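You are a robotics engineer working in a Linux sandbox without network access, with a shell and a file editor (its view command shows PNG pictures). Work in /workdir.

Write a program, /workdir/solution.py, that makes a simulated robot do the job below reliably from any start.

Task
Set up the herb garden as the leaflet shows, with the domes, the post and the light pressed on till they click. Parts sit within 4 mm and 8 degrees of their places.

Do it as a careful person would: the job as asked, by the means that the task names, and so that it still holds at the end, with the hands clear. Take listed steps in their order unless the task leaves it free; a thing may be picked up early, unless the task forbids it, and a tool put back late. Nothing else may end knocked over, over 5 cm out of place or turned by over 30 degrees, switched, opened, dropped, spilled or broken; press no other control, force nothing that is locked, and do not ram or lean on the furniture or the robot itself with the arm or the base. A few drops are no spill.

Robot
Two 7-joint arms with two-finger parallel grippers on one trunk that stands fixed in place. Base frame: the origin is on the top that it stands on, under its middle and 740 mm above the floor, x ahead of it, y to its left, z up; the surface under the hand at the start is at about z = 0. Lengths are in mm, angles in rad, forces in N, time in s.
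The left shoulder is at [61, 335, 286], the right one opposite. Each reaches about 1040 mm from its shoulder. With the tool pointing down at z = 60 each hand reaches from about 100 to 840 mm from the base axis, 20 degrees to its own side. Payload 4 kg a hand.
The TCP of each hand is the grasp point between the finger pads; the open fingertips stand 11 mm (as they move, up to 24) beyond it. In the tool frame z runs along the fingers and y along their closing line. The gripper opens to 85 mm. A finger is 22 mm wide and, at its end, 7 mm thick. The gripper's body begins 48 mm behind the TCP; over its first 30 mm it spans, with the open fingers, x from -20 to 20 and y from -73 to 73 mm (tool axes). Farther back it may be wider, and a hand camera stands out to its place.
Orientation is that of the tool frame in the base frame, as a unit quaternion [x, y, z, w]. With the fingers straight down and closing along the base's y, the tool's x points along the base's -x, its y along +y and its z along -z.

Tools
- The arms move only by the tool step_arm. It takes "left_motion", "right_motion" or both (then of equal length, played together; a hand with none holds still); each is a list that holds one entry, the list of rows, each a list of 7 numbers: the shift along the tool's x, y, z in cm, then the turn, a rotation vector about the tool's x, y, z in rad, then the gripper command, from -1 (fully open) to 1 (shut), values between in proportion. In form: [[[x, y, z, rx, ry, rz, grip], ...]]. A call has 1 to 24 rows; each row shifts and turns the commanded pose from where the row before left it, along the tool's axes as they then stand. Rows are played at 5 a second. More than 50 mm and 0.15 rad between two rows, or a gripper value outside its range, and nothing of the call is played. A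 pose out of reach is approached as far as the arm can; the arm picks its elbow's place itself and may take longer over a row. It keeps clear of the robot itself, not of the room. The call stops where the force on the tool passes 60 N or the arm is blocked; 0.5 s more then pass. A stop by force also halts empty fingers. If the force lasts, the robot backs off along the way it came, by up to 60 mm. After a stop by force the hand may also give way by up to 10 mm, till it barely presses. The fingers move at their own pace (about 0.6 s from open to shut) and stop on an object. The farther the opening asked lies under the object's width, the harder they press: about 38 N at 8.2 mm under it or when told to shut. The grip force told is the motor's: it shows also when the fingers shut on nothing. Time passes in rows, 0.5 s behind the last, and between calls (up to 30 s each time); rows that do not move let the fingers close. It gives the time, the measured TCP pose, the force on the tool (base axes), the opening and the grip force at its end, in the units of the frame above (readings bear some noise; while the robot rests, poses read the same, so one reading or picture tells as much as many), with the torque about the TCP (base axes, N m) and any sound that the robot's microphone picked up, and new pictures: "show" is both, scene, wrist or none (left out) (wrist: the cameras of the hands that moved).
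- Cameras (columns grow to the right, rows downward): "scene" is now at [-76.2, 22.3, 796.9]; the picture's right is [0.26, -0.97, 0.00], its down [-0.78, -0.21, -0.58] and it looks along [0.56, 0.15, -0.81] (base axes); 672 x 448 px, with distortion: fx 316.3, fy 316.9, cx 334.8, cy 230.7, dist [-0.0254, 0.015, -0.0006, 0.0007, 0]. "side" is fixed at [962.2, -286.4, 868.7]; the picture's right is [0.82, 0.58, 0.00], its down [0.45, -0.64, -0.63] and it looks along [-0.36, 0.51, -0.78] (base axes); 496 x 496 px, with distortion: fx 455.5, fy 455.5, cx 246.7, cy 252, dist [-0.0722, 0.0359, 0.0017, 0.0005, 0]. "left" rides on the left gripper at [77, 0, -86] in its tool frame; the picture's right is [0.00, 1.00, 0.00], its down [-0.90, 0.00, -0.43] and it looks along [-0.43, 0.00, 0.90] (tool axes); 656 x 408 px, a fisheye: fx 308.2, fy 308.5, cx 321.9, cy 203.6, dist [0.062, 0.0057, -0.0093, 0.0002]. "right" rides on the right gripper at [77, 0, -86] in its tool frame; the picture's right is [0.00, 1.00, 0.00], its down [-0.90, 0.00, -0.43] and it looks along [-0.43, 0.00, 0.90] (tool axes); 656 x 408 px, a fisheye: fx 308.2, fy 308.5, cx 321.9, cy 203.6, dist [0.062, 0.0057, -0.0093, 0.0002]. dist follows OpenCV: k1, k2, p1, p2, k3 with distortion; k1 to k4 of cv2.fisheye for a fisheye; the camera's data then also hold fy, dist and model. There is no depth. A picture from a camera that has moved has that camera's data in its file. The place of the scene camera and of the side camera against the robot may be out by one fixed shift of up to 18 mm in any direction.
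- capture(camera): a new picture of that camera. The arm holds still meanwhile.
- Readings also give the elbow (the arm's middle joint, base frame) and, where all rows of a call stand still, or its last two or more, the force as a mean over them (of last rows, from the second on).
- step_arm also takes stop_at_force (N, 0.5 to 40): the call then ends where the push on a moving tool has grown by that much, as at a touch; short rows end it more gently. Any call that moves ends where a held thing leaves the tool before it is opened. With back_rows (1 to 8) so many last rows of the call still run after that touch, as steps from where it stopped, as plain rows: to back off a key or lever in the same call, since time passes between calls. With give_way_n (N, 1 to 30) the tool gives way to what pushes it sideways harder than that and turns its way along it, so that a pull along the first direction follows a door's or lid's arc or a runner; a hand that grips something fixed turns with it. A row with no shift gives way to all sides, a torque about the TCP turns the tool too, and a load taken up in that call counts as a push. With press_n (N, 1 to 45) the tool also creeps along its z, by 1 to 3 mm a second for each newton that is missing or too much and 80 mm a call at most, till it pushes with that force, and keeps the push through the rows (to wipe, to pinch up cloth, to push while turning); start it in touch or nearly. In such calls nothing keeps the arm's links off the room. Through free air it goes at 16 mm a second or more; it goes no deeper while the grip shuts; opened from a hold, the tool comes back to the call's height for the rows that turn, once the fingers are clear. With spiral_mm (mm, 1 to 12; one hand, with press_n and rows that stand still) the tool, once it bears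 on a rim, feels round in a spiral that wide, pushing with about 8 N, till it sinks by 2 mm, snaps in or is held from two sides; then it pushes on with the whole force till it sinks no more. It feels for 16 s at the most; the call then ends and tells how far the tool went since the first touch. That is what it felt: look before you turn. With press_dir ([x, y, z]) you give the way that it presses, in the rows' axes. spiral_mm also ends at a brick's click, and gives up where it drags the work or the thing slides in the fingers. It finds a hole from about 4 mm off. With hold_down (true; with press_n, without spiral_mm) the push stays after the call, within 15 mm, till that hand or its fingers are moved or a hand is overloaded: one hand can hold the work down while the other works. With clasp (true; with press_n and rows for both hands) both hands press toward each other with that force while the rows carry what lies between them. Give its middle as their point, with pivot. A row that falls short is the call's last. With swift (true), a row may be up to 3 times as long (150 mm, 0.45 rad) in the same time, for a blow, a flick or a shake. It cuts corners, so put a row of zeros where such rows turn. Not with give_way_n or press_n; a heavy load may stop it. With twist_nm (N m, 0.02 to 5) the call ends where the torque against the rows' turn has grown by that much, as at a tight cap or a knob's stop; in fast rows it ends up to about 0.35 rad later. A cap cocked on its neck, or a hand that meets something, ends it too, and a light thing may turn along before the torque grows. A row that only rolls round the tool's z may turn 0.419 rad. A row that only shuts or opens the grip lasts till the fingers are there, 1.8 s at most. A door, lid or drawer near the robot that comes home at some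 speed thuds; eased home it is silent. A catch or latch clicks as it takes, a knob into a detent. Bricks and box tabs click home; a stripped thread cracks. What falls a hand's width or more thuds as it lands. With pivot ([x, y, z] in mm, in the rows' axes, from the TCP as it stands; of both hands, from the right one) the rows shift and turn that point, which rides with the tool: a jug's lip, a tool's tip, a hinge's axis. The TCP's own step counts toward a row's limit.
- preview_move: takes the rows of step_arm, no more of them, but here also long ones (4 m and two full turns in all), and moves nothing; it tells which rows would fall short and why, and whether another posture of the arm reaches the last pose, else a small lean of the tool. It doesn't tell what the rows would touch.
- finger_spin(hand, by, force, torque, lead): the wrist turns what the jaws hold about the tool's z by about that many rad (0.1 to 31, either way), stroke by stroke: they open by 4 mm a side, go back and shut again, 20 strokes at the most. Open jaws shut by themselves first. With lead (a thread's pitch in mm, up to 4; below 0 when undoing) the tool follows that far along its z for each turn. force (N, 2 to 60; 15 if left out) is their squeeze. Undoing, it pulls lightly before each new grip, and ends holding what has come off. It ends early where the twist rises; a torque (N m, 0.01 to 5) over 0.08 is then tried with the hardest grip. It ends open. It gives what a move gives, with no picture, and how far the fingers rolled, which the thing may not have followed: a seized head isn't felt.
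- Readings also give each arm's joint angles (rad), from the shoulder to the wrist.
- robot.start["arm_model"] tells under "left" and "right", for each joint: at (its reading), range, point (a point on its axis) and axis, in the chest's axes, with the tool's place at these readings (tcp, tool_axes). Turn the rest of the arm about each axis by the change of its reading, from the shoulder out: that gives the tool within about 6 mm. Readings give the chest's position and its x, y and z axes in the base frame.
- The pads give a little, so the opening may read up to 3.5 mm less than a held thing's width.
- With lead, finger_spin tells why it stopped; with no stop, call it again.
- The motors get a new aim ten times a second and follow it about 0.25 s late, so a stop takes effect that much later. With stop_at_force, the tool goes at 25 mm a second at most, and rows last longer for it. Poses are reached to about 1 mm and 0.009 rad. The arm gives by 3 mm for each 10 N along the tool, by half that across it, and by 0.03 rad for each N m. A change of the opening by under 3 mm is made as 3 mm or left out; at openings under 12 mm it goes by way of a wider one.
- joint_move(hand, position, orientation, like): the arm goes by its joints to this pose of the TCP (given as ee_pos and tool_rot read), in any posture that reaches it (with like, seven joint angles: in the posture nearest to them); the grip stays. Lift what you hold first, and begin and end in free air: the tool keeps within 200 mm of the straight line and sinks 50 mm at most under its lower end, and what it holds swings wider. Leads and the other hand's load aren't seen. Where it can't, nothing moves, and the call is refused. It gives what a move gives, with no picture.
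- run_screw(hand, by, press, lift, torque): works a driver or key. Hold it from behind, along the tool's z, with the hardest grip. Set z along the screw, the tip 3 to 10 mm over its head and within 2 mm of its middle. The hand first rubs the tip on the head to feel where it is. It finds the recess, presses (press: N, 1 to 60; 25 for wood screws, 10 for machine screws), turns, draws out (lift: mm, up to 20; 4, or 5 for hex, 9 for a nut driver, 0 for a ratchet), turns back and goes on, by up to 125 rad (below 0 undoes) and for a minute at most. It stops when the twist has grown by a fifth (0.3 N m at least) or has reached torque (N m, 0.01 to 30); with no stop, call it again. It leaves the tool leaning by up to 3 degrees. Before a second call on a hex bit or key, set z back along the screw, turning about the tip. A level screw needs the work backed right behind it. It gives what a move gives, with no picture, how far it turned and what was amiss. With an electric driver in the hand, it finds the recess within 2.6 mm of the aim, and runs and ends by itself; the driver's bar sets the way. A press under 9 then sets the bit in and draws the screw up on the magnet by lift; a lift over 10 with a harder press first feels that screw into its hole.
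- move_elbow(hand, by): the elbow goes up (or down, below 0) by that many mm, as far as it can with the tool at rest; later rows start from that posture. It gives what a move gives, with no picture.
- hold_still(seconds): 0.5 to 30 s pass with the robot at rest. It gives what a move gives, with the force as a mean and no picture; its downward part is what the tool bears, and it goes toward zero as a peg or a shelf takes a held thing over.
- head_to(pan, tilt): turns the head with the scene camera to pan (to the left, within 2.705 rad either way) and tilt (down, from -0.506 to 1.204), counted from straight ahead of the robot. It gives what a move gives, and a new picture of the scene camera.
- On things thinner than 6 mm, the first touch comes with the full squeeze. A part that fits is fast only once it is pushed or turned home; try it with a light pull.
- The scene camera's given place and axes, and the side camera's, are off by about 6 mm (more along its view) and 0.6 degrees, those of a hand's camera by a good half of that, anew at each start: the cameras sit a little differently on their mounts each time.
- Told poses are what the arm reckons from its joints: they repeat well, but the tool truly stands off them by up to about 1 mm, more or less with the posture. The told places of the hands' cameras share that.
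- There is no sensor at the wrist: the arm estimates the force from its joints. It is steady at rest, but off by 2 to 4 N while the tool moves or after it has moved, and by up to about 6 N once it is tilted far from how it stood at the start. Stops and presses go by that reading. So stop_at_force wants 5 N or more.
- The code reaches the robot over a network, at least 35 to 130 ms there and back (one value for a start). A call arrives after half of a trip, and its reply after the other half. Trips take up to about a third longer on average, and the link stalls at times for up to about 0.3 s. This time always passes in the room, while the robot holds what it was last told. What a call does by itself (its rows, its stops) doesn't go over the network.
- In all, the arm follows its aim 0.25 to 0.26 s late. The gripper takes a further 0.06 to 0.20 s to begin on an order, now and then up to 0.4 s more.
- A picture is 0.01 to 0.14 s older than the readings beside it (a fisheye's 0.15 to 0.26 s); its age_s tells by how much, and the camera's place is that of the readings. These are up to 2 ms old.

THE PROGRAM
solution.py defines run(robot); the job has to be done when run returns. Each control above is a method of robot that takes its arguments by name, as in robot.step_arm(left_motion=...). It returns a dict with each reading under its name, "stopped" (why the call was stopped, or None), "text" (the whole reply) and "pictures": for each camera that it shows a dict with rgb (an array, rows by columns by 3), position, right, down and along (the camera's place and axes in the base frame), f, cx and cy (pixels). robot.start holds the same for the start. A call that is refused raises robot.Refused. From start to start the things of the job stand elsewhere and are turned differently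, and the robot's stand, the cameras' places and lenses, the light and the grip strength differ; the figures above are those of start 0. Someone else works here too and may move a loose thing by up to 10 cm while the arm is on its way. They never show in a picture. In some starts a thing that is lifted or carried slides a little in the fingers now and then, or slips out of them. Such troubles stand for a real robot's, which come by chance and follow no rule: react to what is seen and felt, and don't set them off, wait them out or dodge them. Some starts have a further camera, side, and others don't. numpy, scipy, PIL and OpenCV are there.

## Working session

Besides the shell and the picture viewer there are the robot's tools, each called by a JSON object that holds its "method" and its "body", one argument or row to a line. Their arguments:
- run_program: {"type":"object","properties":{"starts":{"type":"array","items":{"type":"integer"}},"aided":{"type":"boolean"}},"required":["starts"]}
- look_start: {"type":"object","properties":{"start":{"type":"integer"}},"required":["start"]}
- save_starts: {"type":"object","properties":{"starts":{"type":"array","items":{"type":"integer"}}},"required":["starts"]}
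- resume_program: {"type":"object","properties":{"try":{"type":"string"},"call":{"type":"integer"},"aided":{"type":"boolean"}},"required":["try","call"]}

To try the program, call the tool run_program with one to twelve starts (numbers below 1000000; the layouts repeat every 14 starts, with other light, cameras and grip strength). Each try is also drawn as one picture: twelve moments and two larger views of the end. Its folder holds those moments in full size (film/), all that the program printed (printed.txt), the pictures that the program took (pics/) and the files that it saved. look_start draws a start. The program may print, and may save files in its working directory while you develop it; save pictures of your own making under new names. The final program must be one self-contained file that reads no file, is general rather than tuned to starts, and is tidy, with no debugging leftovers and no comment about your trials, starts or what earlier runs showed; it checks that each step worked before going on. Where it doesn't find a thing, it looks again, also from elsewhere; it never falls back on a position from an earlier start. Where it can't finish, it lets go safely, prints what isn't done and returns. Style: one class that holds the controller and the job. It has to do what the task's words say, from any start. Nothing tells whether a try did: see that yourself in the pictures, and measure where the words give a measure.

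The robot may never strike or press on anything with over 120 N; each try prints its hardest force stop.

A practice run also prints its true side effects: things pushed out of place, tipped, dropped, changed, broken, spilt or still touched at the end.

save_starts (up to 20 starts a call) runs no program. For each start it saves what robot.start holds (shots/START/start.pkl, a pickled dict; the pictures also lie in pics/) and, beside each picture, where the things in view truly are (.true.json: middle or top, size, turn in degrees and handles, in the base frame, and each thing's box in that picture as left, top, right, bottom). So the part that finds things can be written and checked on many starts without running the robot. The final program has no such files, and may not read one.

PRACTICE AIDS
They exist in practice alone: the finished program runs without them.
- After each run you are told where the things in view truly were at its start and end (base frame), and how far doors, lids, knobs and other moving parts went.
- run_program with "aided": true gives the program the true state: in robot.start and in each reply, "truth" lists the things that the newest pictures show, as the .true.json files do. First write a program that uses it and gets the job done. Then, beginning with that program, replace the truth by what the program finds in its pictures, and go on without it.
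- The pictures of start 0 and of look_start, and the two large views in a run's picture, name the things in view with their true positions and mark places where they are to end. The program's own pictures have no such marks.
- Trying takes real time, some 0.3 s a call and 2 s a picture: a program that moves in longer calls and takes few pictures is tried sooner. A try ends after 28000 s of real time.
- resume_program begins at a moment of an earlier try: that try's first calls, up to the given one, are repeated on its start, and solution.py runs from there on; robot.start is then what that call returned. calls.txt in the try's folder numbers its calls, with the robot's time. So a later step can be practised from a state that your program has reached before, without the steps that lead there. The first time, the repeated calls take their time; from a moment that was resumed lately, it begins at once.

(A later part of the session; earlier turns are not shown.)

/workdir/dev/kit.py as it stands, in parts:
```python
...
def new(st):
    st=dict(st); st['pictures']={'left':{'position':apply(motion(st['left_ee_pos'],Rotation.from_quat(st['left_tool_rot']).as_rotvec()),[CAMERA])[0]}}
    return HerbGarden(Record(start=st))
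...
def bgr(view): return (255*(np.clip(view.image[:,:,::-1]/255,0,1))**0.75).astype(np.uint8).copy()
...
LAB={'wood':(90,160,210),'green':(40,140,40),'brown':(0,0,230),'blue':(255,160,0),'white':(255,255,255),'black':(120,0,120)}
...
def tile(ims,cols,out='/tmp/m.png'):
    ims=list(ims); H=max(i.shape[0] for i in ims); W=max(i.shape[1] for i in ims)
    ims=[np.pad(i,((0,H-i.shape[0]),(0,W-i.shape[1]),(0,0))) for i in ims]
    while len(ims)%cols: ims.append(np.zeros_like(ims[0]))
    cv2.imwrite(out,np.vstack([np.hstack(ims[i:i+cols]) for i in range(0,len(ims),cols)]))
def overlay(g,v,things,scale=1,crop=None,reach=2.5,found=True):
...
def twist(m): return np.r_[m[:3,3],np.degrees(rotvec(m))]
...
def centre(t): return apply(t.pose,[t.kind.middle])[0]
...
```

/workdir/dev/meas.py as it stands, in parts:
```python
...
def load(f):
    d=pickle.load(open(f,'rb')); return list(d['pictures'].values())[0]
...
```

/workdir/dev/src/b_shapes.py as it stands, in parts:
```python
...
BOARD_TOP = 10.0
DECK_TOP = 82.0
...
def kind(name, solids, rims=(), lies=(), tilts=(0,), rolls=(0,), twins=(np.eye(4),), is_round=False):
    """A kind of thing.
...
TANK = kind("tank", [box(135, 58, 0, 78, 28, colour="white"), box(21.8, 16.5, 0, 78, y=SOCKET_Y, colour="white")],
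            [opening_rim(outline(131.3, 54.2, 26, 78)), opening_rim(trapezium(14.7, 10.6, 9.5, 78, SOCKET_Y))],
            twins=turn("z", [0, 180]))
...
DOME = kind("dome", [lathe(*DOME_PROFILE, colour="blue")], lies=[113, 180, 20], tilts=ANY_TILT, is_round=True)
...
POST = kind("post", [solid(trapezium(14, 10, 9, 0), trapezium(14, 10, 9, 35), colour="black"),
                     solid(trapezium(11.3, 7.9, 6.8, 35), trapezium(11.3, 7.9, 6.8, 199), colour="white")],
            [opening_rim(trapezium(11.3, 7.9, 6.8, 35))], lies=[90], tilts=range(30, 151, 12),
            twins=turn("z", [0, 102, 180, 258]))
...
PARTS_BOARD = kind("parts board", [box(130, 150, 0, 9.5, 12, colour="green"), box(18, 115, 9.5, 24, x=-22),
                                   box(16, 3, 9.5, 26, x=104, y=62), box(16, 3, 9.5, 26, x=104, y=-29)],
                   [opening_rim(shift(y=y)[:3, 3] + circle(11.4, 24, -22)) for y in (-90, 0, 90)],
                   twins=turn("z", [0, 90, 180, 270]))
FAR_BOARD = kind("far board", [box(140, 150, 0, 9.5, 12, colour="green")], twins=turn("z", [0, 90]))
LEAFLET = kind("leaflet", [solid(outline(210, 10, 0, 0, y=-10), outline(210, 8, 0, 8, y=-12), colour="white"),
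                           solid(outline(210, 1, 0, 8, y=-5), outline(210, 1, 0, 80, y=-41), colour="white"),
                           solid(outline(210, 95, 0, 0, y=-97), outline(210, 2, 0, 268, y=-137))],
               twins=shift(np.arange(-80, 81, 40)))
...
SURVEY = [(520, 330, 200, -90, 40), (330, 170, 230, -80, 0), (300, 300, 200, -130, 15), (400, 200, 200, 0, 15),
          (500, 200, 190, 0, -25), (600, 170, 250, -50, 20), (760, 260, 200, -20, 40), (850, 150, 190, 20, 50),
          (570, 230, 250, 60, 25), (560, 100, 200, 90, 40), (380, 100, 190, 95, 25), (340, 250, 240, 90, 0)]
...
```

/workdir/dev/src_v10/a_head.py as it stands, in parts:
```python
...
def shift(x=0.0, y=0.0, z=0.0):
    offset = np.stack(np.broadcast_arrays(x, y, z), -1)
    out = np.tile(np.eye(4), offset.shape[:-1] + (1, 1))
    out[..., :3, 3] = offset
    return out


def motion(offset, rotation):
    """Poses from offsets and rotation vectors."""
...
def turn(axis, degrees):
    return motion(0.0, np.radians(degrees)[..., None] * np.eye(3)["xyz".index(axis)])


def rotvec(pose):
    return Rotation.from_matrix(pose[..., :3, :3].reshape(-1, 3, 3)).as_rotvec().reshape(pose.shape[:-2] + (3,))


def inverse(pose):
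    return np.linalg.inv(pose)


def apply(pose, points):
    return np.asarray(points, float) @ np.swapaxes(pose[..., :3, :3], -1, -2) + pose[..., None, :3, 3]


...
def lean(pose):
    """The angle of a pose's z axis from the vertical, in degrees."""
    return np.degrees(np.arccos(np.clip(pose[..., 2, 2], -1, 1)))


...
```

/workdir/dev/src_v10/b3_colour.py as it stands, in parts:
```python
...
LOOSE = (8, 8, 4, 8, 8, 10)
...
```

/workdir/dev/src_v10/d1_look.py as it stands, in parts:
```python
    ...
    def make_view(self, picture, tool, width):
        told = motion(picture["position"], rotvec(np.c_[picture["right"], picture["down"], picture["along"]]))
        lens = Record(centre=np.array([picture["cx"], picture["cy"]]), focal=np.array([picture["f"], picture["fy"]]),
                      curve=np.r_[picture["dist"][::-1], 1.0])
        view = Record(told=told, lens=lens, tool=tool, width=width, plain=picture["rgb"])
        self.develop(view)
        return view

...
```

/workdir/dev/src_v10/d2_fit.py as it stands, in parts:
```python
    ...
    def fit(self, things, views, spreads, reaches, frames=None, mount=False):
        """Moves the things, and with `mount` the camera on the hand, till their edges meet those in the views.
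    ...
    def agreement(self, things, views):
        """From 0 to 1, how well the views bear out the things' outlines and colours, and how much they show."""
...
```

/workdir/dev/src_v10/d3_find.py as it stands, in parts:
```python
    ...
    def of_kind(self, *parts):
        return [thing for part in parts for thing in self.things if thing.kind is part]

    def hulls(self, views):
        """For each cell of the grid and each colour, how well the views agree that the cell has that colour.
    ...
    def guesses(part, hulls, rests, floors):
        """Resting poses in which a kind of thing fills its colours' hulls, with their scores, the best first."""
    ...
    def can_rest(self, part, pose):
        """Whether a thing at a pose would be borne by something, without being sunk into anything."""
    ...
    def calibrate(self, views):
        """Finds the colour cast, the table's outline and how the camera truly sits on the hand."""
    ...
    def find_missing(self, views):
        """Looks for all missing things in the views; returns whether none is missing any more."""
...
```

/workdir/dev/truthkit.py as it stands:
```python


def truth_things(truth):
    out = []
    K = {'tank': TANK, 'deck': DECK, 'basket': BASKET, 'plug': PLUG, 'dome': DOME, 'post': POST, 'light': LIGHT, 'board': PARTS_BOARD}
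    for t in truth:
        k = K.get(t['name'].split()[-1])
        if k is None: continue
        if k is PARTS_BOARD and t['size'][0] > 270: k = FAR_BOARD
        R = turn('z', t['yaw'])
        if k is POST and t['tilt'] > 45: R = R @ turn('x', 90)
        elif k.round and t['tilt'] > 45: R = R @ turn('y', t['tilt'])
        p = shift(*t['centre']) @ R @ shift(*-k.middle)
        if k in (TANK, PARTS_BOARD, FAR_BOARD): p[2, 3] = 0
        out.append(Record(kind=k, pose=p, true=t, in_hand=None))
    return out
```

View /tmp/m.png

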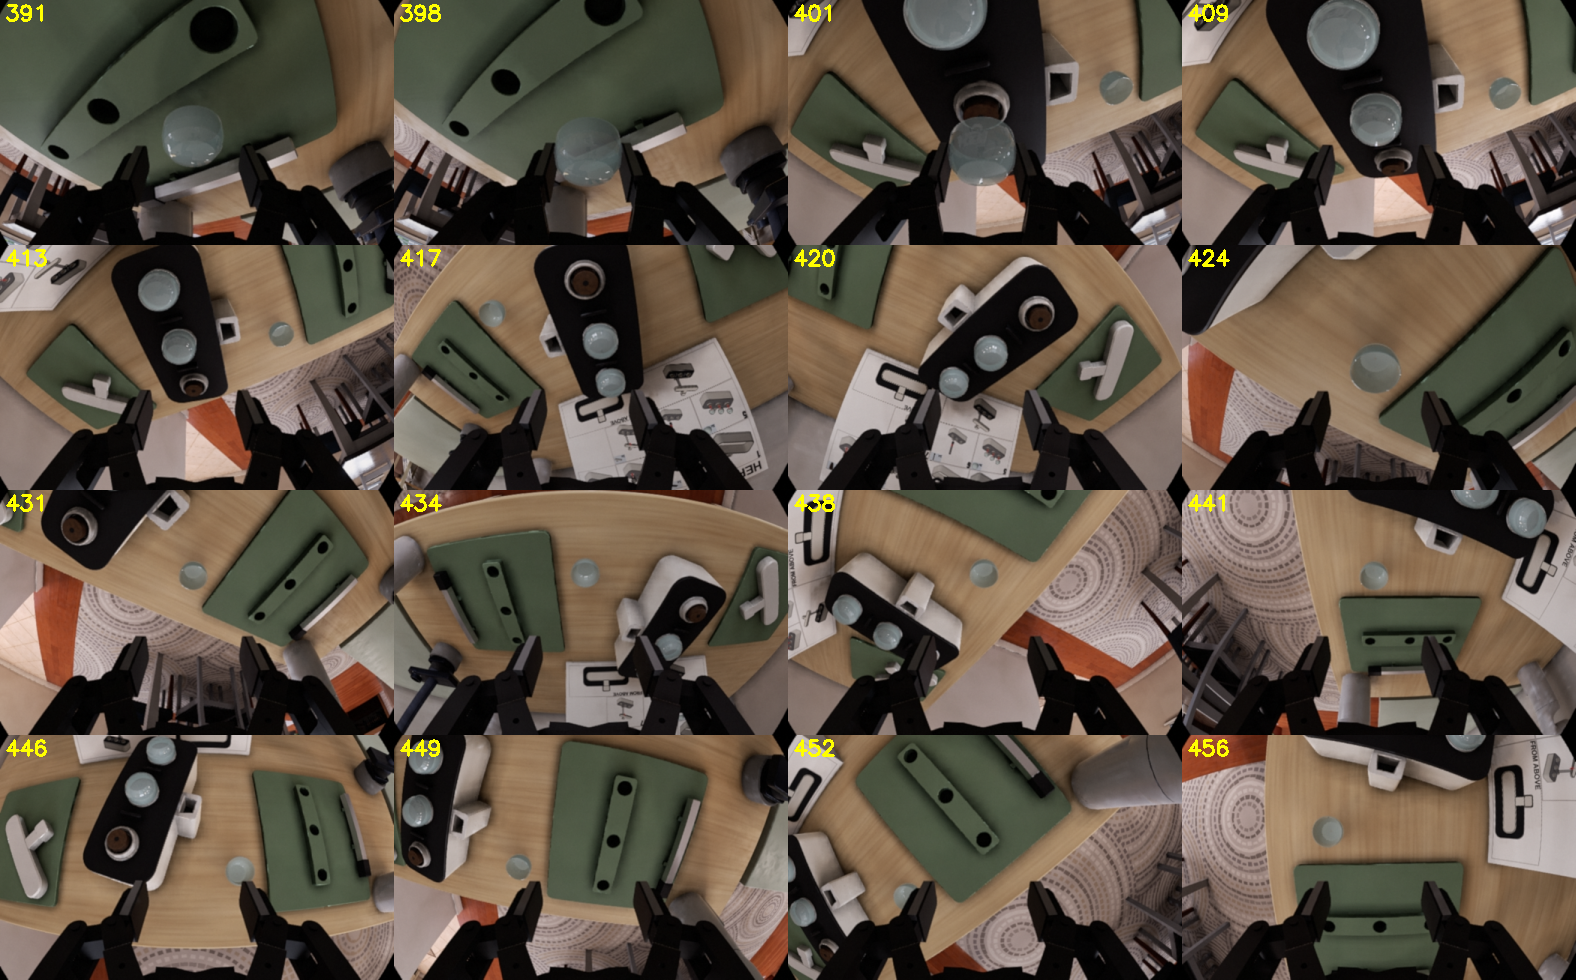

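```bash
cd /workdir; cat dev/src/b3_colour.py dev/src/d1_look.py dev/src/d2_fit.py
```

```text
# Each colour's log red/green, log blue/green and log green, how the first two follow the third, and the spreads.
PALETTE = {"wood": ([0.115, -0.215, 4.7], [-0.08, 0.10], [0.035, 0.045, 0.45]),
           "green": ([-0.215, -0.19, 4.2], [0.0, 0.03], [0.04, 0.055, 0.5]),
           "brown": ([0.37, -0.27, 3.15], [0.0, -0.06], [0.10, 0.10, 0.45]),
           "blue": ([-0.17, 0.045, 4.85], [0.0, 0.0], [0.035, 0.04, 0.3]),
           "white": ([-0.02, 0.01, 4.6], [-0.06, 0.05], [0.035, 0.04, 0.55]),
           "black": ([0.03, 0.03, 2.6], [0.0, 0.0], [0.11, 0.11, 0.38])}


def colour_shares(image):
    """For each colour, how likely each pixel of a white-balanced picture has it, from 0 to 255."""
    red, green, blue = cv2.split(np.log(image + 6))
    shares = {}
    for name, (middle, slope, spread) in PALETTE.items():
        light = green - middle[2]
        miss = (((red - green - middle[0] - slope[0] * light) / spread[0]) ** 2
                + ((blue - green - middle[1] - slope[1] * light) / spread[1]) ** 2 + (light / spread[2]) ** 2)
        shares[name] = (1 + miss / 8) ** -5
    total = sum(shares.values()) + 3e-4
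    return {name: np.round(255 * share / total).astype(np.uint8) for name, share in shares.items()}


MOUNT_SPREAD = (4, 4, 4, 0.5, 0.5, 0.5)
FLAT = (8, 8, 0.05, 0.03, 0.03, 6)
LOOSE = (8, 8, 4, 8, 8, 10)
IN_SEAT = (1.5, 1.5, 3, 2, 2, 2)
PLAY = (1.2, 1.2, 0.5, 0.03, 0.03, 0.03)
STEADY = (1.5, 1.5, 0.7, 0.05, 0.05, 0.3)
CELL = 5.0
GRID = np.stack(np.meshgrid(np.arange(70, 1180, CELL), np.arange(-140, 470, CELL), np.arange(0, 150, CELL),
                            indexing="ij"), -1).astype(np.float32)


def template(part, rest):
    """Pairs of points for a resting thing, one just inside it and one beside it, and the colour of the first."""
    coloured = [body for body in part.solids if body.colour]
    chance, corners = np.random.default_rng(0), apply(rest, np.vstack([body.corners for body in coloured]))
    inner = chance.uniform(corners.min(0), corners.max(0), (20000, 3))
    angle = chance.uniform(0, 2 * np.pi, len(inner))
    pairs = np.stack([inner, inner + (10 + part.radius / 20) * np.c_[np.cos(angle), np.sin(angle), 0 * angle]], 1)
    depth = np.array([distance(body, apply(inverse(rest), inner), 20.0) for body in coloured])
    beside = np.min([distance(body, apply(inverse(rest), pairs[:, 1]), 20.0) for body in part.solids], 0)
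    good = np.flatnonzero((depth.min(0) < -2) & (beside > 4) & (inner[:, 2] < 130))[:160]
    return pairs[good], np.array([list(PALETTE).index(body.colour) for body in coloured])[depth[:, good].argmin(0)]

    # ------------------------------------------------------------ taking pictures

    def look(self):
        self.wait(0.5)
        if self.held:
            self.held.pose = self.tool() @ self.held.in_hand
        picture = self.listen(self.robot.capture(camera="left"))["pictures"]["left"]
        self.note_bias(picture)
        return self.make_view(picture, self.tool(), self.width())

    def look_from(self, tools):
        """Views from those of the tool poses that the arm gets to."""
        views = []
        for tool in tools:
            try:
                self.travel(tool)
            except Setback:
                self.rise()
            views.append(self.look())
            if self.held:
                views[-1].clear *= shadow(views[-1], self.held.kind.solids, self.held.pose, 5) == 0
        return views

    def vantages(self, point, count, away=170.0):
        """Tool poses from which the camera sees a point from sides as different as can be."""
        heading, tilt = (grid.ravel() for grid in np.meshgrid(np.arange(0, 360, 30), [-15, 0, 20, 40, 55]))
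        tools = np.concatenate([pointing(*point, heading, tilt) @ shift(z=-away - more) for more in (0, 70, 140)])
        joints, miss = self.solve(tools)
        things, eyes = self.hazards(), apply(tools, [CAMERA])[:, 0]
        cost = (self.strain(joints, miss) + self.crossing(joints) + np.linalg.norm(eyes - point, axis=1) / 30
                + np.tile(tilt, 3) / 15)
        points = self.moving_points(0.0, 40.0, 85.0)
        room = np.min([self.room(shift(z=up) @ tools, points, things) for up in (0, 40, 80, 120)], 0)
        cost[(room < 20) | (self.arm_room(joints, things) < 15)] = np.inf
        for thing in self.obstacles():
            if min(distance(body, apply(inverse(thing.pose), [point]), 15.0)[0] for body in thing.kind.solids) > 10:
                cost += 15 * np.array([blocked(eye, [point], thing.kind.solids, thing.pose)[0] for eye in eyes])
        ways, chosen, at = unit(eyes - point), [], self.joints()
        while len(chosen) < count and np.isfinite(cost).any():
            chosen.append(np.argmin(cost + 1.5 * np.abs(joints - at).max(1)))
            cost = cost + 25 * np.exp((ways @ ways[chosen[-1]] - 1) / 0.15)
            at = joints[chosen[-1]]
        return tools[chosen]

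    def make_view(self, picture, tool, width):
        told = motion(picture["position"], rotvec(np.c_[picture["right"], picture["down"], picture["along"]]))
        lens = Record(centre=np.array([picture["cx"], picture["cy"]]), focal=np.array([picture["f"], picture["fy"]]),
                      curve=np.r_[picture["dist"][::-1], 1.0])
        view = Record(told=told, lens=lens, tool=tool, width=width, plain=picture["rgb"])
        self.develop(view)
        return view

    def develop(self, view):
        """Balances a view's colours, and marks the pixels that neither the fingers nor the lens's rim hide."""
        view.camera = view.told @ self.mount
        view.image = cv2.GaussianBlur((view.plain * self.gain).astype(np.float32), (0, 0), 0.6)
        view.shares = colour_shares(view.image)
        rows, columns = view.image.shape[:2]
        across, down = np.meshgrid(np.arange(columns), np.arange(rows))
        aside = np.abs(across - view.lens.centre[0])
        inside = (np.hypot(aside, down - view.lens.centre[1]) < 0.525 * columns) & ((down < 0.9 * rows) | (aside < 35))
        fingers = shadow(view, finger_solids(view.width), view.tool, 3 if self.calibrated else 12)
        view.clear = (inside & (fingers == 0)).astype(np.float32)

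    def balance(self, views):
        """Sets the colour gains by the table's wood."""
        floor = np.stack(np.meshgrid(np.arange(150, 1000, 10), np.arange(-20, 380, 10), 0), -1).reshape(-1, 3)
        colours = np.vstack([sample(view.image, pixels)[sample(view.clear, pixels) > 0.99]
                             for view in views for pixels in [project(view, floor)]]) / self.gain + 1
        tints = np.log(colours[:, ::2] / colours[:, 1:2])
        tint = np.array([0.22, -0.3])
        for reach in (0.2, 0.15, 0.1, 0.08, 0.08, 0.08):
            wood = (np.linalg.norm(tints - tint, axis=1) < reach) & (colours[:, 1] > np.median(colours[:, 1]) * 0.7)
            tint = np.median(tints[wood], 0)
        self.gain = np.exp([0.12 - tint[0], 0, -0.23 - tint[1]]) * 110 / np.median(colours[wood, 1])

    # ------------------------------------------------------------ fitting models to pictures

    def in_sight(self, view, thing, points):
        """Which of a thing's points the view shows."""
        eye = view.camera[:3, 3]
        seen = sample(view.clear, project(view, points)) > 0.99
        for other in [thing] + [other for other in self.things if other is not thing and other.pose is not None]:
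            way, middle = points[seen] - eye, apply(other.pose, [other.kind.middle])[0] - eye
            if len(way) and np.linalg.norm(np.cross(unit(way), middle), axis=1).min() < other.kind.radius:
                seen[seen] = ~blocked(eye, points[seen], other.kind.solids, other.pose)
        return seen

    def match_edges(self, view, thing, reach):
        """Looks across each visible edge of the model, `reach` mm either way, for the picture's edge."""
        edges, eye = thing.kind.edges, view.camera[:3, 3]
        way = edges.points - apply(inverse(thing.pose), [eye])[0]
        first, second = (edges.first * way).sum(1) < 0, (edges.second * way).sum(1) < 0
        index = np.flatnonzero((first != second) | (first & edges.sharp))
        index = index[self.in_sight(view, thing, apply(thing.pose, edges.points[index]))]
        if len(index) < 4:
            return None
        points, axes = apply(thing.pose, edges.points[index]), thing.pose[:3, :3].T
        pixels = project(view, points)
        slopes = np.stack([project(view, points + 0.1 * step) - pixels for step in np.eye(3)], -1) / 0.1
        along = np.einsum("nab,nb->na", slopes, edges.along[index] @ axes)
        across = unit(along[:, ::-1] * [1, -1])
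        pull = np.einsum("na,nab->nb", across, slopes)
        outward = np.where((pull * ((edges.first + edges.second)[index] @ axes)).sum(1) < 0, -1.0, 1.0)[:, None]
        across, pull = across * outward, pull * outward
        span = np.maximum(reach * np.linalg.norm(pull, axis=1), 2.0)[:, None]
        steps = np.arange(-np.ceil(span.max()) - 3, np.ceil(span.max()) + 3.1, 0.5)
        line = pixels[:, None] + steps[:, None] * across[:, None]
        band = line[:, :, None] + np.array([-0.3, 0, 0.3])[:, None] * along[:, None, None]
        change = np.linalg.norm(gaussian_filter1d(np.sqrt(sample(view.image, band).mean(2)), 1.6, 1, order=1), axis=2)
        leaving = np.zeros_like(change)
        for colour in set(edges.colour[index]) - {""}:
            chosen = edges.colour[index] == colour
            share = sample(view.shares[colour], line[chosen]) / 255
            leaving[chosen] = np.maximum(-10 * gaussian_filter1d(share, 4.0, 1, order=1), 0)
        strength = change / (change + 0.15) * (0.4 + leaving) * (sample(view.clear, line) > 0.99)
        peaks = (change >= np.roll(change, 1, 1)) & (change > np.roll(change, -1, 1)) & (np.abs(steps) <= span)
        merit = peaks * strength * np.exp(-(steps / span) ** 2)
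        row, best = np.arange(len(index)), np.clip(merit.argmax(1), 1, len(steps) - 2)
        before, at, after = (change[row, best + step] for step in (-1, 0, 1))
        offset = steps[best] + 0.25 * np.clip((before - after) / np.minimum(before - 2 * at + after, -1e-6), -1, 1)
        return Record(index=index, points=points, pull=pull, offset=offset, span=span[:, 0],
                      strength=(peaks * strength)[row, best], outline=(first != second)[index],
                      length=np.minimum(np.linalg.norm(along, axis=1), 8.0) / 8)

    def fit(self, things, views, spreads, reaches, frames=None, mount=False):
        """Moves the things, and with `mount` the camera on the hand, till their edges meet those in the views.

        `spreads` tell how far each thing is expected to shift (mm) and turn (degrees) along the axes of its frame.
        Things that share a single spread move as one body.
        """
        def leverage(found, frame):
            pull = found.pull @ frame[:3, :3]
            return np.c_[pull, np.cross(apply(inverse(frame), found.points), pull)]

        frames = frames or [shift(*apply(thing.pose, [thing.kind.middle])[0]) for thing in things]
        numbers = np.minimum(np.arange(len(things)), len(spreads) - 1)
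        starts = [thing.pose for thing in things]
        scale = np.r_[1.0, 1.0, 1.0, np.radians([1, 1, 1])]
        prior = np.diag(1 / (np.vstack([spreads, MOUNT_SPREAD]) * scale).ravel() ** 2)
        state = np.zeros((len(spreads) + 1, 6))
        mounted = self.mount
        for reach in reaches:
            slopes, offsets, weights, widths = [np.empty((0, state.size))], [[]], [[]], [[]]
            for number, thing in zip(numbers, things):
                for view in views:
                    found = self.match_edges(view, thing, reach)
                    if found:
                        block = np.zeros((len(found.index),) + state.shape)
                        block[:, number] = leverage(found, frames[number])
                        if mount:
                            block[:, -1] = -leverage(found, view.camera)
                        slopes.append(block.reshape(len(block), -1))
                        offsets.append(found.offset)
                        weights.append(found.strength * found.length)
                        widths.append(found.span)
            slopes, offsets, weights, widths = map(np.concatenate, (slopes, offsets, weights, widths))
            step = np.zeros(state.size)
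            for share in (1.0, 0.6, 0.4, 0.3, 0.3):
                width = np.maximum(share * widths, 0.7)
                weighted = slopes.T * weights / (1 + ((offsets - slopes @ step) / width) ** 2) ** 2 / (0.6 + width) ** 2
                step = np.linalg.solve(weighted @ slopes + prior, weighted @ offsets - prior @ state.ravel())
            state += step.reshape(state.shape)
            moves = motion(state[:, :3], state[:, 3:])
            for number, thing, start in zip(numbers, things, starts):
                thing.pose = frames[number] @ moves[number] @ inverse(frames[number]) @ start
            if mount:
                self.mount = mounted @ moves[-1]
                for view in views:
                    view.camera = view.told @ self.mount

    def agreement(self, things, views):
        """From 0 to 1, how well the views bear out the things' outlines and colours, and how much they show."""
        met = shown = 0.0
        for thing, view in product(things, views):
            found = self.match_edges(view, thing, 2.5)
            if found:
                weight = found.length * np.where(found.outline, 1.0, 0.45)
                close = np.exp(-(found.offset / found.span) ** 2)
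                full = 0.42 if thing.kind is POST and lean(thing.pose) < 30 else 0.6  # upright, it mirrors the table
                met += (weight * close * np.minimum(found.strength / full, 1)).sum()
                shown += weight.sum()
        return met / (shown + 1), shown
```

```bash
cd /workdir; cat dev/src/a_head.py; grep -n "DOME" dev/src/b_shapes.py; sed -n '/^def template/,/^$/p' dev/src/b_shapes.py
```

```text
"""Sets up the herb garden with the left arm and the camera on its hand.

Lengths are in mm and poses are 4 x 4 matrices in the base frame. Every thing has a model made of convex
solids. The models are fitted to the pictures, before and after each grip, and the same solids keep the
hand clear of whatever it isn't meant to touch.
"""
import re
from functools import lru_cache
from itertools import product
from types import SimpleNamespace

import cv2
import numpy as np
from scipy.ndimage import gaussian_filter1d
from scipy.spatial import ConvexHull
from scipy.spatial.transform import Rotation


class Record(SimpleNamespace):
    """A bundle of named values that equals only itself."""
    __eq__, __ne__, __hash__ = object.__eq__, object.__ne__, object.__hash__


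# ---------------------------------------------------------------- geometry

def unit(v):
    return v / np.maximum(np.linalg.norm(v, axis=-1, keepdims=True), 1e-9)


def shift(x=0.0, y=0.0, z=0.0):
    offset = np.stack(np.broadcast_arrays(x, y, z), -1)
    out = np.tile(np.eye(4), offset.shape[:-1] + (1, 1))
    out[..., :3, 3] = offset
    return out


def motion(offset, rotation):
    """Poses from offsets and rotation vectors."""
    rotation = np.asarray(rotation, float)
    out = np.tile(np.eye(4), rotation.shape[:-1] + (1, 1))
    out[..., :3, :3] = Rotation.from_rotvec(rotation.reshape(-1, 3)).as_matrix().reshape(rotation.shape + (3,))
    out[..., :3, 3] = offset
    return out


def turn(axis, degrees):
    return motion(0.0, np.radians(degrees)[..., None] * np.eye(3)["xyz".index(axis)])


def rotvec(pose):
    return Rotation.from_matrix(pose[..., :3, :3].reshape(-1, 3, 3)).as_rotvec().reshape(pose.shape[:-2] + (3,))


def inverse(pose):
    return np.linalg.inv(pose)


def apply(pose, points):
    return np.asarray(points, float) @ np.swapaxes(pose[..., :3, :3], -1, -2) + pose[..., None, :3, 3]


def apart(a, b):
    """The distance in mm and the angle in degrees between poses."""
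    step = inverse(a) @ b
    return np.linalg.norm(step[..., :3, 3], axis=-1), np.degrees(np.linalg.norm(rotvec(step), axis=-1))


def between(a, b, shares):
    """Poses on the straight way from a to b."""
    shares = np.asarray(shares, float)[:, None]
    step = inverse(a) @ b
    return a @ motion(shares * step[:3, 3], shares * rotvec(step))


def lean(pose):
    """The angle of a pose's z axis from the vertical, in degrees."""
    return np.degrees(np.arccos(np.clip(pose[..., 2, 2], -1, 1)))


def heading_of(pose):
    return np.degrees(np.arctan2(pose[..., 1, 0], pose[..., 0, 0]))


def pointing(x, y, z, heading, tilt=0.0):
    """A tool pose: fingers down, camera toward the heading, then tilted that way."""
    return shift(x, y, z) @ turn("z", heading) @ turn("y", -np.asarray(tilt)) @ turn("x", 180)


# ---------------------------------------------------------------- solids

def outline(half_x, half_y, radius, z, x=0.0, y=0.0):
    """A level rectangle with rounded corners, anticlockwise."""
    steps = 8 if radius else 1
    angle = (np.arange(4 * steps) + 0.5) * np.pi / 2 / steps
    way = np.c_[np.cos(angle), np.sin(angle)]
    points = np.sign(way) * [half_x - radius, half_y - radius] + way * radius / np.cos(angle[0]) + [x, y]
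    return np.c_[points, np.full(len(points), float(z))]


def circle(radius, z, x=0.0):
    return outline(radius, radius, radius, z, x)


def trapezium(near_half, far_half, half_y, z, y=0.0):
    return np.array([[far_half, y + half_y, z], [-far_half, y + half_y, z],
                     [-near_half, y - half_y, z], [near_half, y - half_y, z]], float)


def edge_points(starts, ends, first, second, spacing):
    """Points along edges, each with its edge's direction, its share of the length and both faces' normals."""
    length = np.linalg.norm(ends - starts, axis=1)
    pieces = np.ceil(length / spacing).astype(int)
    edge = np.repeat(np.arange(len(starts)), pieces)
    share = (np.arange(len(edge)) - np.repeat(np.cumsum(pieces) - pieces, pieces) + 0.5) / pieces[edge]
    along = (ends - starts)[edge]
    return Record(points=starts[edge] + share[:, None] * along, along=along / pieces[edge, None],
                  first=first[edge], second=second[edge])


def solid(*rings, colour=None, spacing=6.0):
    """The convex body through level outlines with equally many corners, given from the bottom up."""
    corner = np.array(rings)
    after = np.roll(corner, -1, 1)
    side = unit(np.cross(after[:-1] - corner[:-1] + after[1:] - corner[1:], corner[1:] - corner[:-1]))
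    up = np.tile([0.0, 0.0, 1.0], (1, corner.shape[1], 1))
    faces = np.concatenate([-up, side, up])
    level = corner, after, faces[:-1], faces[1:]
    rising = corner[:-1], corner[1:], np.roll(side, 1, 1), side
    edges = edge_points(*(np.vstack([a.reshape(-1, 3), b.reshape(-1, 3)]) for a, b in zip(level, rising)), spacing)
    normals = np.vstack([-up[0, 0], side.reshape(-1, 3), up[0, 0]])
    corners = corner.reshape(-1, 3)
    return Record(corners=corners, normals=normals, offsets=(corners @ normals.T).max(0), edges=edges, colour=colour,
                  low=corners.min(0), high=corners.max(0))


def box(half_x, half_y, z0, z1, radius=0.0, x=0.0, y=0.0, **options):
    return solid(outline(half_x, half_y, radius, z0, x, y), outline(half_x, half_y, radius, z1, x, y), **options)


def lathe(*profile, **options):
    return solid(*(circle(radius, z) for radius, z in profile), **options)


def opening_rim(ring):
    """The edge of an opening in a top face."""
    up = np.tile([0.0, 0.0, 1.0], (len(ring), 1))
    return edge_points(ring, np.roll(ring, -1, 0), up, up, 5.0)


def distance(body, points, limit):
    """A lower bound of the points' distances from a solid, up to the limit."""
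    if points.size > 60000 and len(points) > 1:
        return np.concatenate([distance(body, half, limit) for half in np.array_split(points, 2)])
    out = np.full(points.shape[:-1], float(limit))
    near = np.all((points > body.low - limit) & (points < body.high + limit), -1)
    if near.any():
        inner = points[near]
        planes = (inner @ body.normals.T - body.offsets).max(1)
        beyond = np.linalg.norm(np.maximum(np.maximum(body.low - inner, inner - body.high), 0), axis=1)
        out[near] = np.minimum(np.where(planes > 0, np.maximum(planes, beyond), planes), limit)
    return out


def thinned(points, spacing):
    return points[np.unique(np.round(points / spacing), axis=0, return_index=True)[1]]


def skin(solids, spacing):
    """Points that cover the corners and edges of solids."""
    return thinned(np.vstack([body.corners for body in solids] + [body.edges.points for body in solids]), spacing)


# ---------------------------------------------------------------- the hand

def fingertip(opening):
    """How far the fingertips stand beyond the TCP."""
    return np.sqrt(57.15 ** 2 - (opening / 2 - 4.93) ** 2) - 32.05


def finger_solids(opening):
    """The tip, the knuckle and the link of each finger."""
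    inner, tip = opening / 2, fingertip(opening)
    pieces = ((5.0, [(11, inner, inner + 12, tip - 37), (11, inner, inner + 7.5, tip)]),
              (9.0, [(20, inner - 3, inner + 32, tip - 58), (20, inner - 3, inner + 32, tip - 45),
                     (14, inner, inner + 20, tip - 35)]),
              (12.0, [(20, 5, 69, -92), (20, inner - 3, inner + 32, tip - 58)]))
    return [solid(*(outline(half_x, (y1 - y0) / 2, 0, z, y=side * (y0 + y1) / 2) for half_x, y0, y1, z in rings),
                  spacing=spacing) for side in (1, -1) for spacing, rings in pieces]


CAMERA = (76.8, 0.0, -86.1)
PALM = [box(20, 30, -78, -50, spacing=8.0), box(36, 43, -100, -78, spacing=14.0),
        box(22, 22, -119, -75, x=83, spacing=11.0), box(14, 22, -130, -88, x=-51, spacing=11.0),
        box(45, 45, -175, -140, x=40, spacing=15.0), box(25, 16, -140, -105, x=60, spacing=15.0),
        lathe(*((46, z) for z in (-175, -150, -125, -100)))]
PALM_POINTS = np.vstack([skin(PALM[:-1], 5.0), PALM[-1].corners[::2]])


@lru_cache
def hand_points(opening):
    return np.vstack([skin(finger_solids(opening), 3.0), PALM_POINTS])
56:DOME_PROFILE = (24.3, 0), (24.4, 11.5), (23.3, 17), (21.2, 22.3), (16.7, 27.8)
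57:DOME = kind("dome", [lathe(*DOME_PROFILE, colour="blue")], lies=[113, 180, 20], tilts=ANY_TILT, is_round=True)
59:POD = kind("pod", BASKET.solids[:2] + [lathe((24.3, 41), *((r, z + 43) for r, z in DOME_PROFILE[1:]), colour="blue")],
132:DOME.grips = (grip_family((0, 0, 2.5), AROUND, [0], 48.0, 0.0, 9, 18)
168:goes_in(DOME, 40, 9, 4, ledge=-1, push=22, button=(0, 0, 28.5))
```

```bash
cd /workdir; cat >> dev/kit.py <<'E'
def from_pics(d,ns,g=None,w=50):
    "views out of a run's pics/"
    r=pickle.load(open('/workdir/runs/049_start146/v001.pkl','rb')); p=r['pictures']['left']
    cam=lambda p: motion(p['position'],rotvec(np.c_[p['right'],p['down'],p['along']]))
    rel=inverse(cam(p))@r['tool']
    if g is None:
        g=new(pickle.load(open('/workdir/runs/049_start146/start.pkl','rb')))
    out=[]
    for n in ns:
        p=json.load(open(f'{d}/pics/{n:03d}_left.json')); p['rgb']=cv2.imread(f'{d}/pics/{n:03d}_left.png')[:,:,::-1].copy()
        v=g.make_view(p,cam(p)@rel,w); v.n=n; out.append(v)
    return g,out
def labels(v): return (sum(v.shares[k][...,None]/255*np.array(c) for k,c in LAB.items())*(.3+.7*v.clear[...,None])).astype(np.uint8)
E
grep -n "SURVEY\b" dev/src/*.py | head; grep -n "def run" -A25 dev/src/f_job.py | head -80
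cat > dev/t40.py <<'E'
exec(open('/workdir/dev/kit.py').read())
d='/workdir/runs/050_start153'
ns=sorted(int(os.path.basename(f)[:3]) for f in glob.glob(d+'/pics/*_left.png'))[1:]
print(len(SURVEY),ns[:20])
g,V=from_pics(d,ns[:len(SURVEY)],w=85)
g.calibrate(V); print(g.gain, twist(g.mount))
print(g.find_missing(V))
for t in g.things: print(t.kind.name, None if t.pose is None else centre(t))
pickle.dump((g.gain,g.mount,g.table,[t.pose for t in g.things]),open('/tmp/g153.pkl','wb'))
_,W=from_pics(d,[413,417,424,431,434,438,441,456],g,50)
tile([x for v in W for x in (bgr(v)[::2,::2],labels(v)[::2,::2])],4)
E
python dev/t40.py
```

```text
dev/src/b_shapes.py:178:SURVEY = [(520, 330, 200, -90, 40), (330, 170, 230, -80, 0), (300, 300, 200, -130, 15), (400, 200, 200, 0, 15),
dev/src/d3_find.py:248:        views = self.look_from([pointing(*place) for place in SURVEY])
dev/src/d3_find.py:263:            yield [shift(z=self.skyline()) @ pointing(*place) for place in SURVEY]
429:    def run(self):
430-        fewest, tries = len(self.seats), 0
431-        while tries < 30 and self.attempt(self.advance):
432-            free = sum(seat.thing is None for seat in self.seats)
433-            fewest, tries = (free, 0) if free < fewest else (fewest, tries + 1)
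434-        for step in (self.put_back, self.put_back, self.lower, lambda: self.travel(PARKED)):
435-            self.attempt(step)
436-        undone = [seat.kind.name for seat in self.seats
437-                  if seat.thing is None or seat.kind.button and not seat.thing.clicked]
438-        print("Not done: " + ", ".join(undone) if undone else "The herb garden is set up.")
439-
440-
441:def run(robot):
442-    HerbGarden(robot).run()
12 [8, 11, 15, 20, 24, 27, 31, 35, 38, 42, 45, 49, 53, 56, 66, 69, 75, 80, 83, 87]
[0.88 0.98 1.05] [-0.29  1.93 -2.9   0.46  0.01 -0.21]
True
tank [583.4  170.3   39.01]
parts board [258.64 191.71  12.99]
far board [927.11 199.45   4.74]
deck [855.23 198.45  21.48]
post [155.07 189.61  24.  ]
light [1006.72  201.5    20.99]
basket [352.47 193.59  36.  ]
plug [282.48 102.43  38.  ]
dome [219.83 157.65  23.9 ]
basket [368.03 282.6   36.  ]
plug [238.24 241.11  38.  ]
dome [192.49  34.18  22.38]
basket [353.98 103.84  36.  ]
plug [272.78 319.26  38.  ]
dome [153.75 355.2   20.05]
leaflet [ 600.88 -101.65  134.01]
```

View /tmp/m.png

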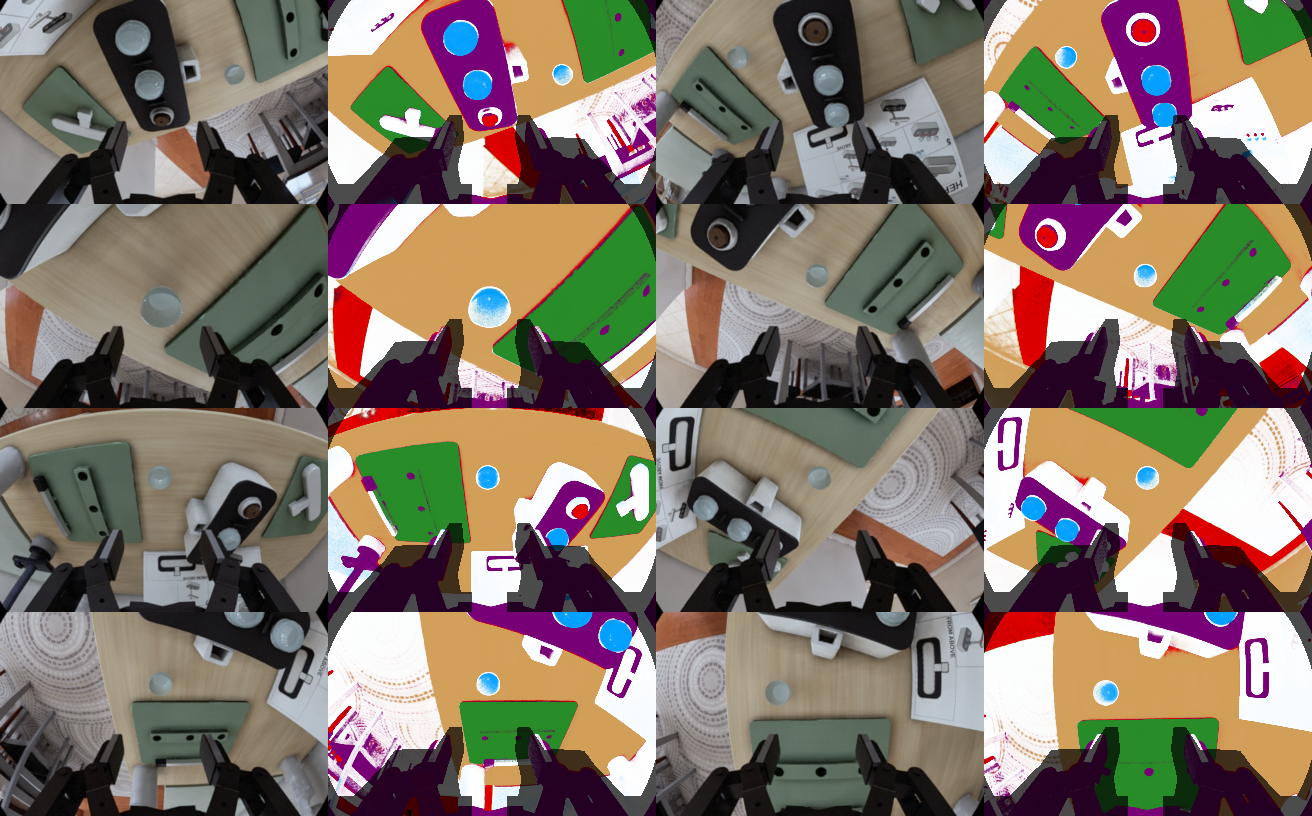

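```bash
cd /workdir; cat > dev/t41.py <<'E'
exec(open('/workdir/dev/kit.py').read())
d='/workdir/runs/050_start153'
g,_=from_pics(d,[])
g.gain,g.mount,g.table,poses=pickle.load(open('/tmp/g153.pkl','rb')); g.calibrated=True
for t,p in zip(g.things,poses):
    if t.kind in (TANK,PARTS_BOARD,FAR_BOARD,POST,LEAFLET): t.pose=p
_,W=from_pics(d,[409,413,417,420,424,431,434,438,441,446,449,456],g,50)
t=g.of_kind(DOME)[0]
for name,R in (('up',np.eye(4)),('down',turn('x',180))):
    t.pose=shift(443,273,15)@R@shift(*-DOME.middle)
    g.fit([t],W,[LOOSE],(6,3,2)); print(name,centre(t),lean(t.pose),g.agreement([t],W),[round(g.agreement([t],[v])[0],2) for v in W], g.can_rest(DOME,t.pose))
    globals()[name]=[overlay(g,v,[t],250,[t]) for v in W]
tile(up+down,6)
t.pose=None
H=g.hulls(W[5:9]); G=g.guesses(DOME,H,DOME.rests,(0,BOARD_TOP,DECK_TOP))
for i,(s,q,r) in enumerate(G):
    m=apply(q,[DOME.middle])[0]
    if i<6 or np.linalg.norm(m-[443,273,15])<6: print(i,s,m,lean(q),g.can_rest(DOME,q))
E
python dev/t41.py | head -40
```

```text
up [441.65 276.46  18.15] 7.992651008614117 (np.float64(0.29391941234793467), np.float64(277.7892360036614)) [np.float64(0.37), np.float64(0.34), np.float64(0.18), 0.0, np.float64(0.37), np.float64(0.34), np.float64(0.17), np.float64(0.19), np.float64(0.19), np.float64(0.26), np.float64(0.22), np.float64(0.42)] False
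down [442.41 275.07  17.24] 177.2606960252021 (np.float64(0.4762453406947982), np.float64(262.1204213022529)) [np.float64(0.47), np.float64(0.44), np.float64(0.5), 0.0, np.float64(0.44), np.float64(0.47), np.float64(0.48), np.float64(0.44), np.float64(0.48), np.float64(0.55), np.float64(0.45), np.float64(0.38)] False
0 0.8152816 [575.   85.   95.9] 180.0 True
1 0.8014047 [575.    90.   103.37] 20.000000000000068 True
2 0.7976985 [575.    90.   103.37] 20.00000000000001 True
3 0.7924832 [575.    90.   103.37] 20.00000000000001 True
4 0.7826302 [575.   85.   95.9] 0.0 True
5 0.77934945 [575.    85.   103.37] 20.00000000000001 True
2854 0.2552883 [440.  275.   13.9] 0.0 True
3077 0.2445524 [440.  275.   13.9] 180.0 True
4372 0.20200755 [440.  270.   13.9] 0.0 True
4545 0.19636586 [445.  275.   13.9] 180.0 True
4919 0.18499869 [440.  270.   13.9] 180.0 True
```

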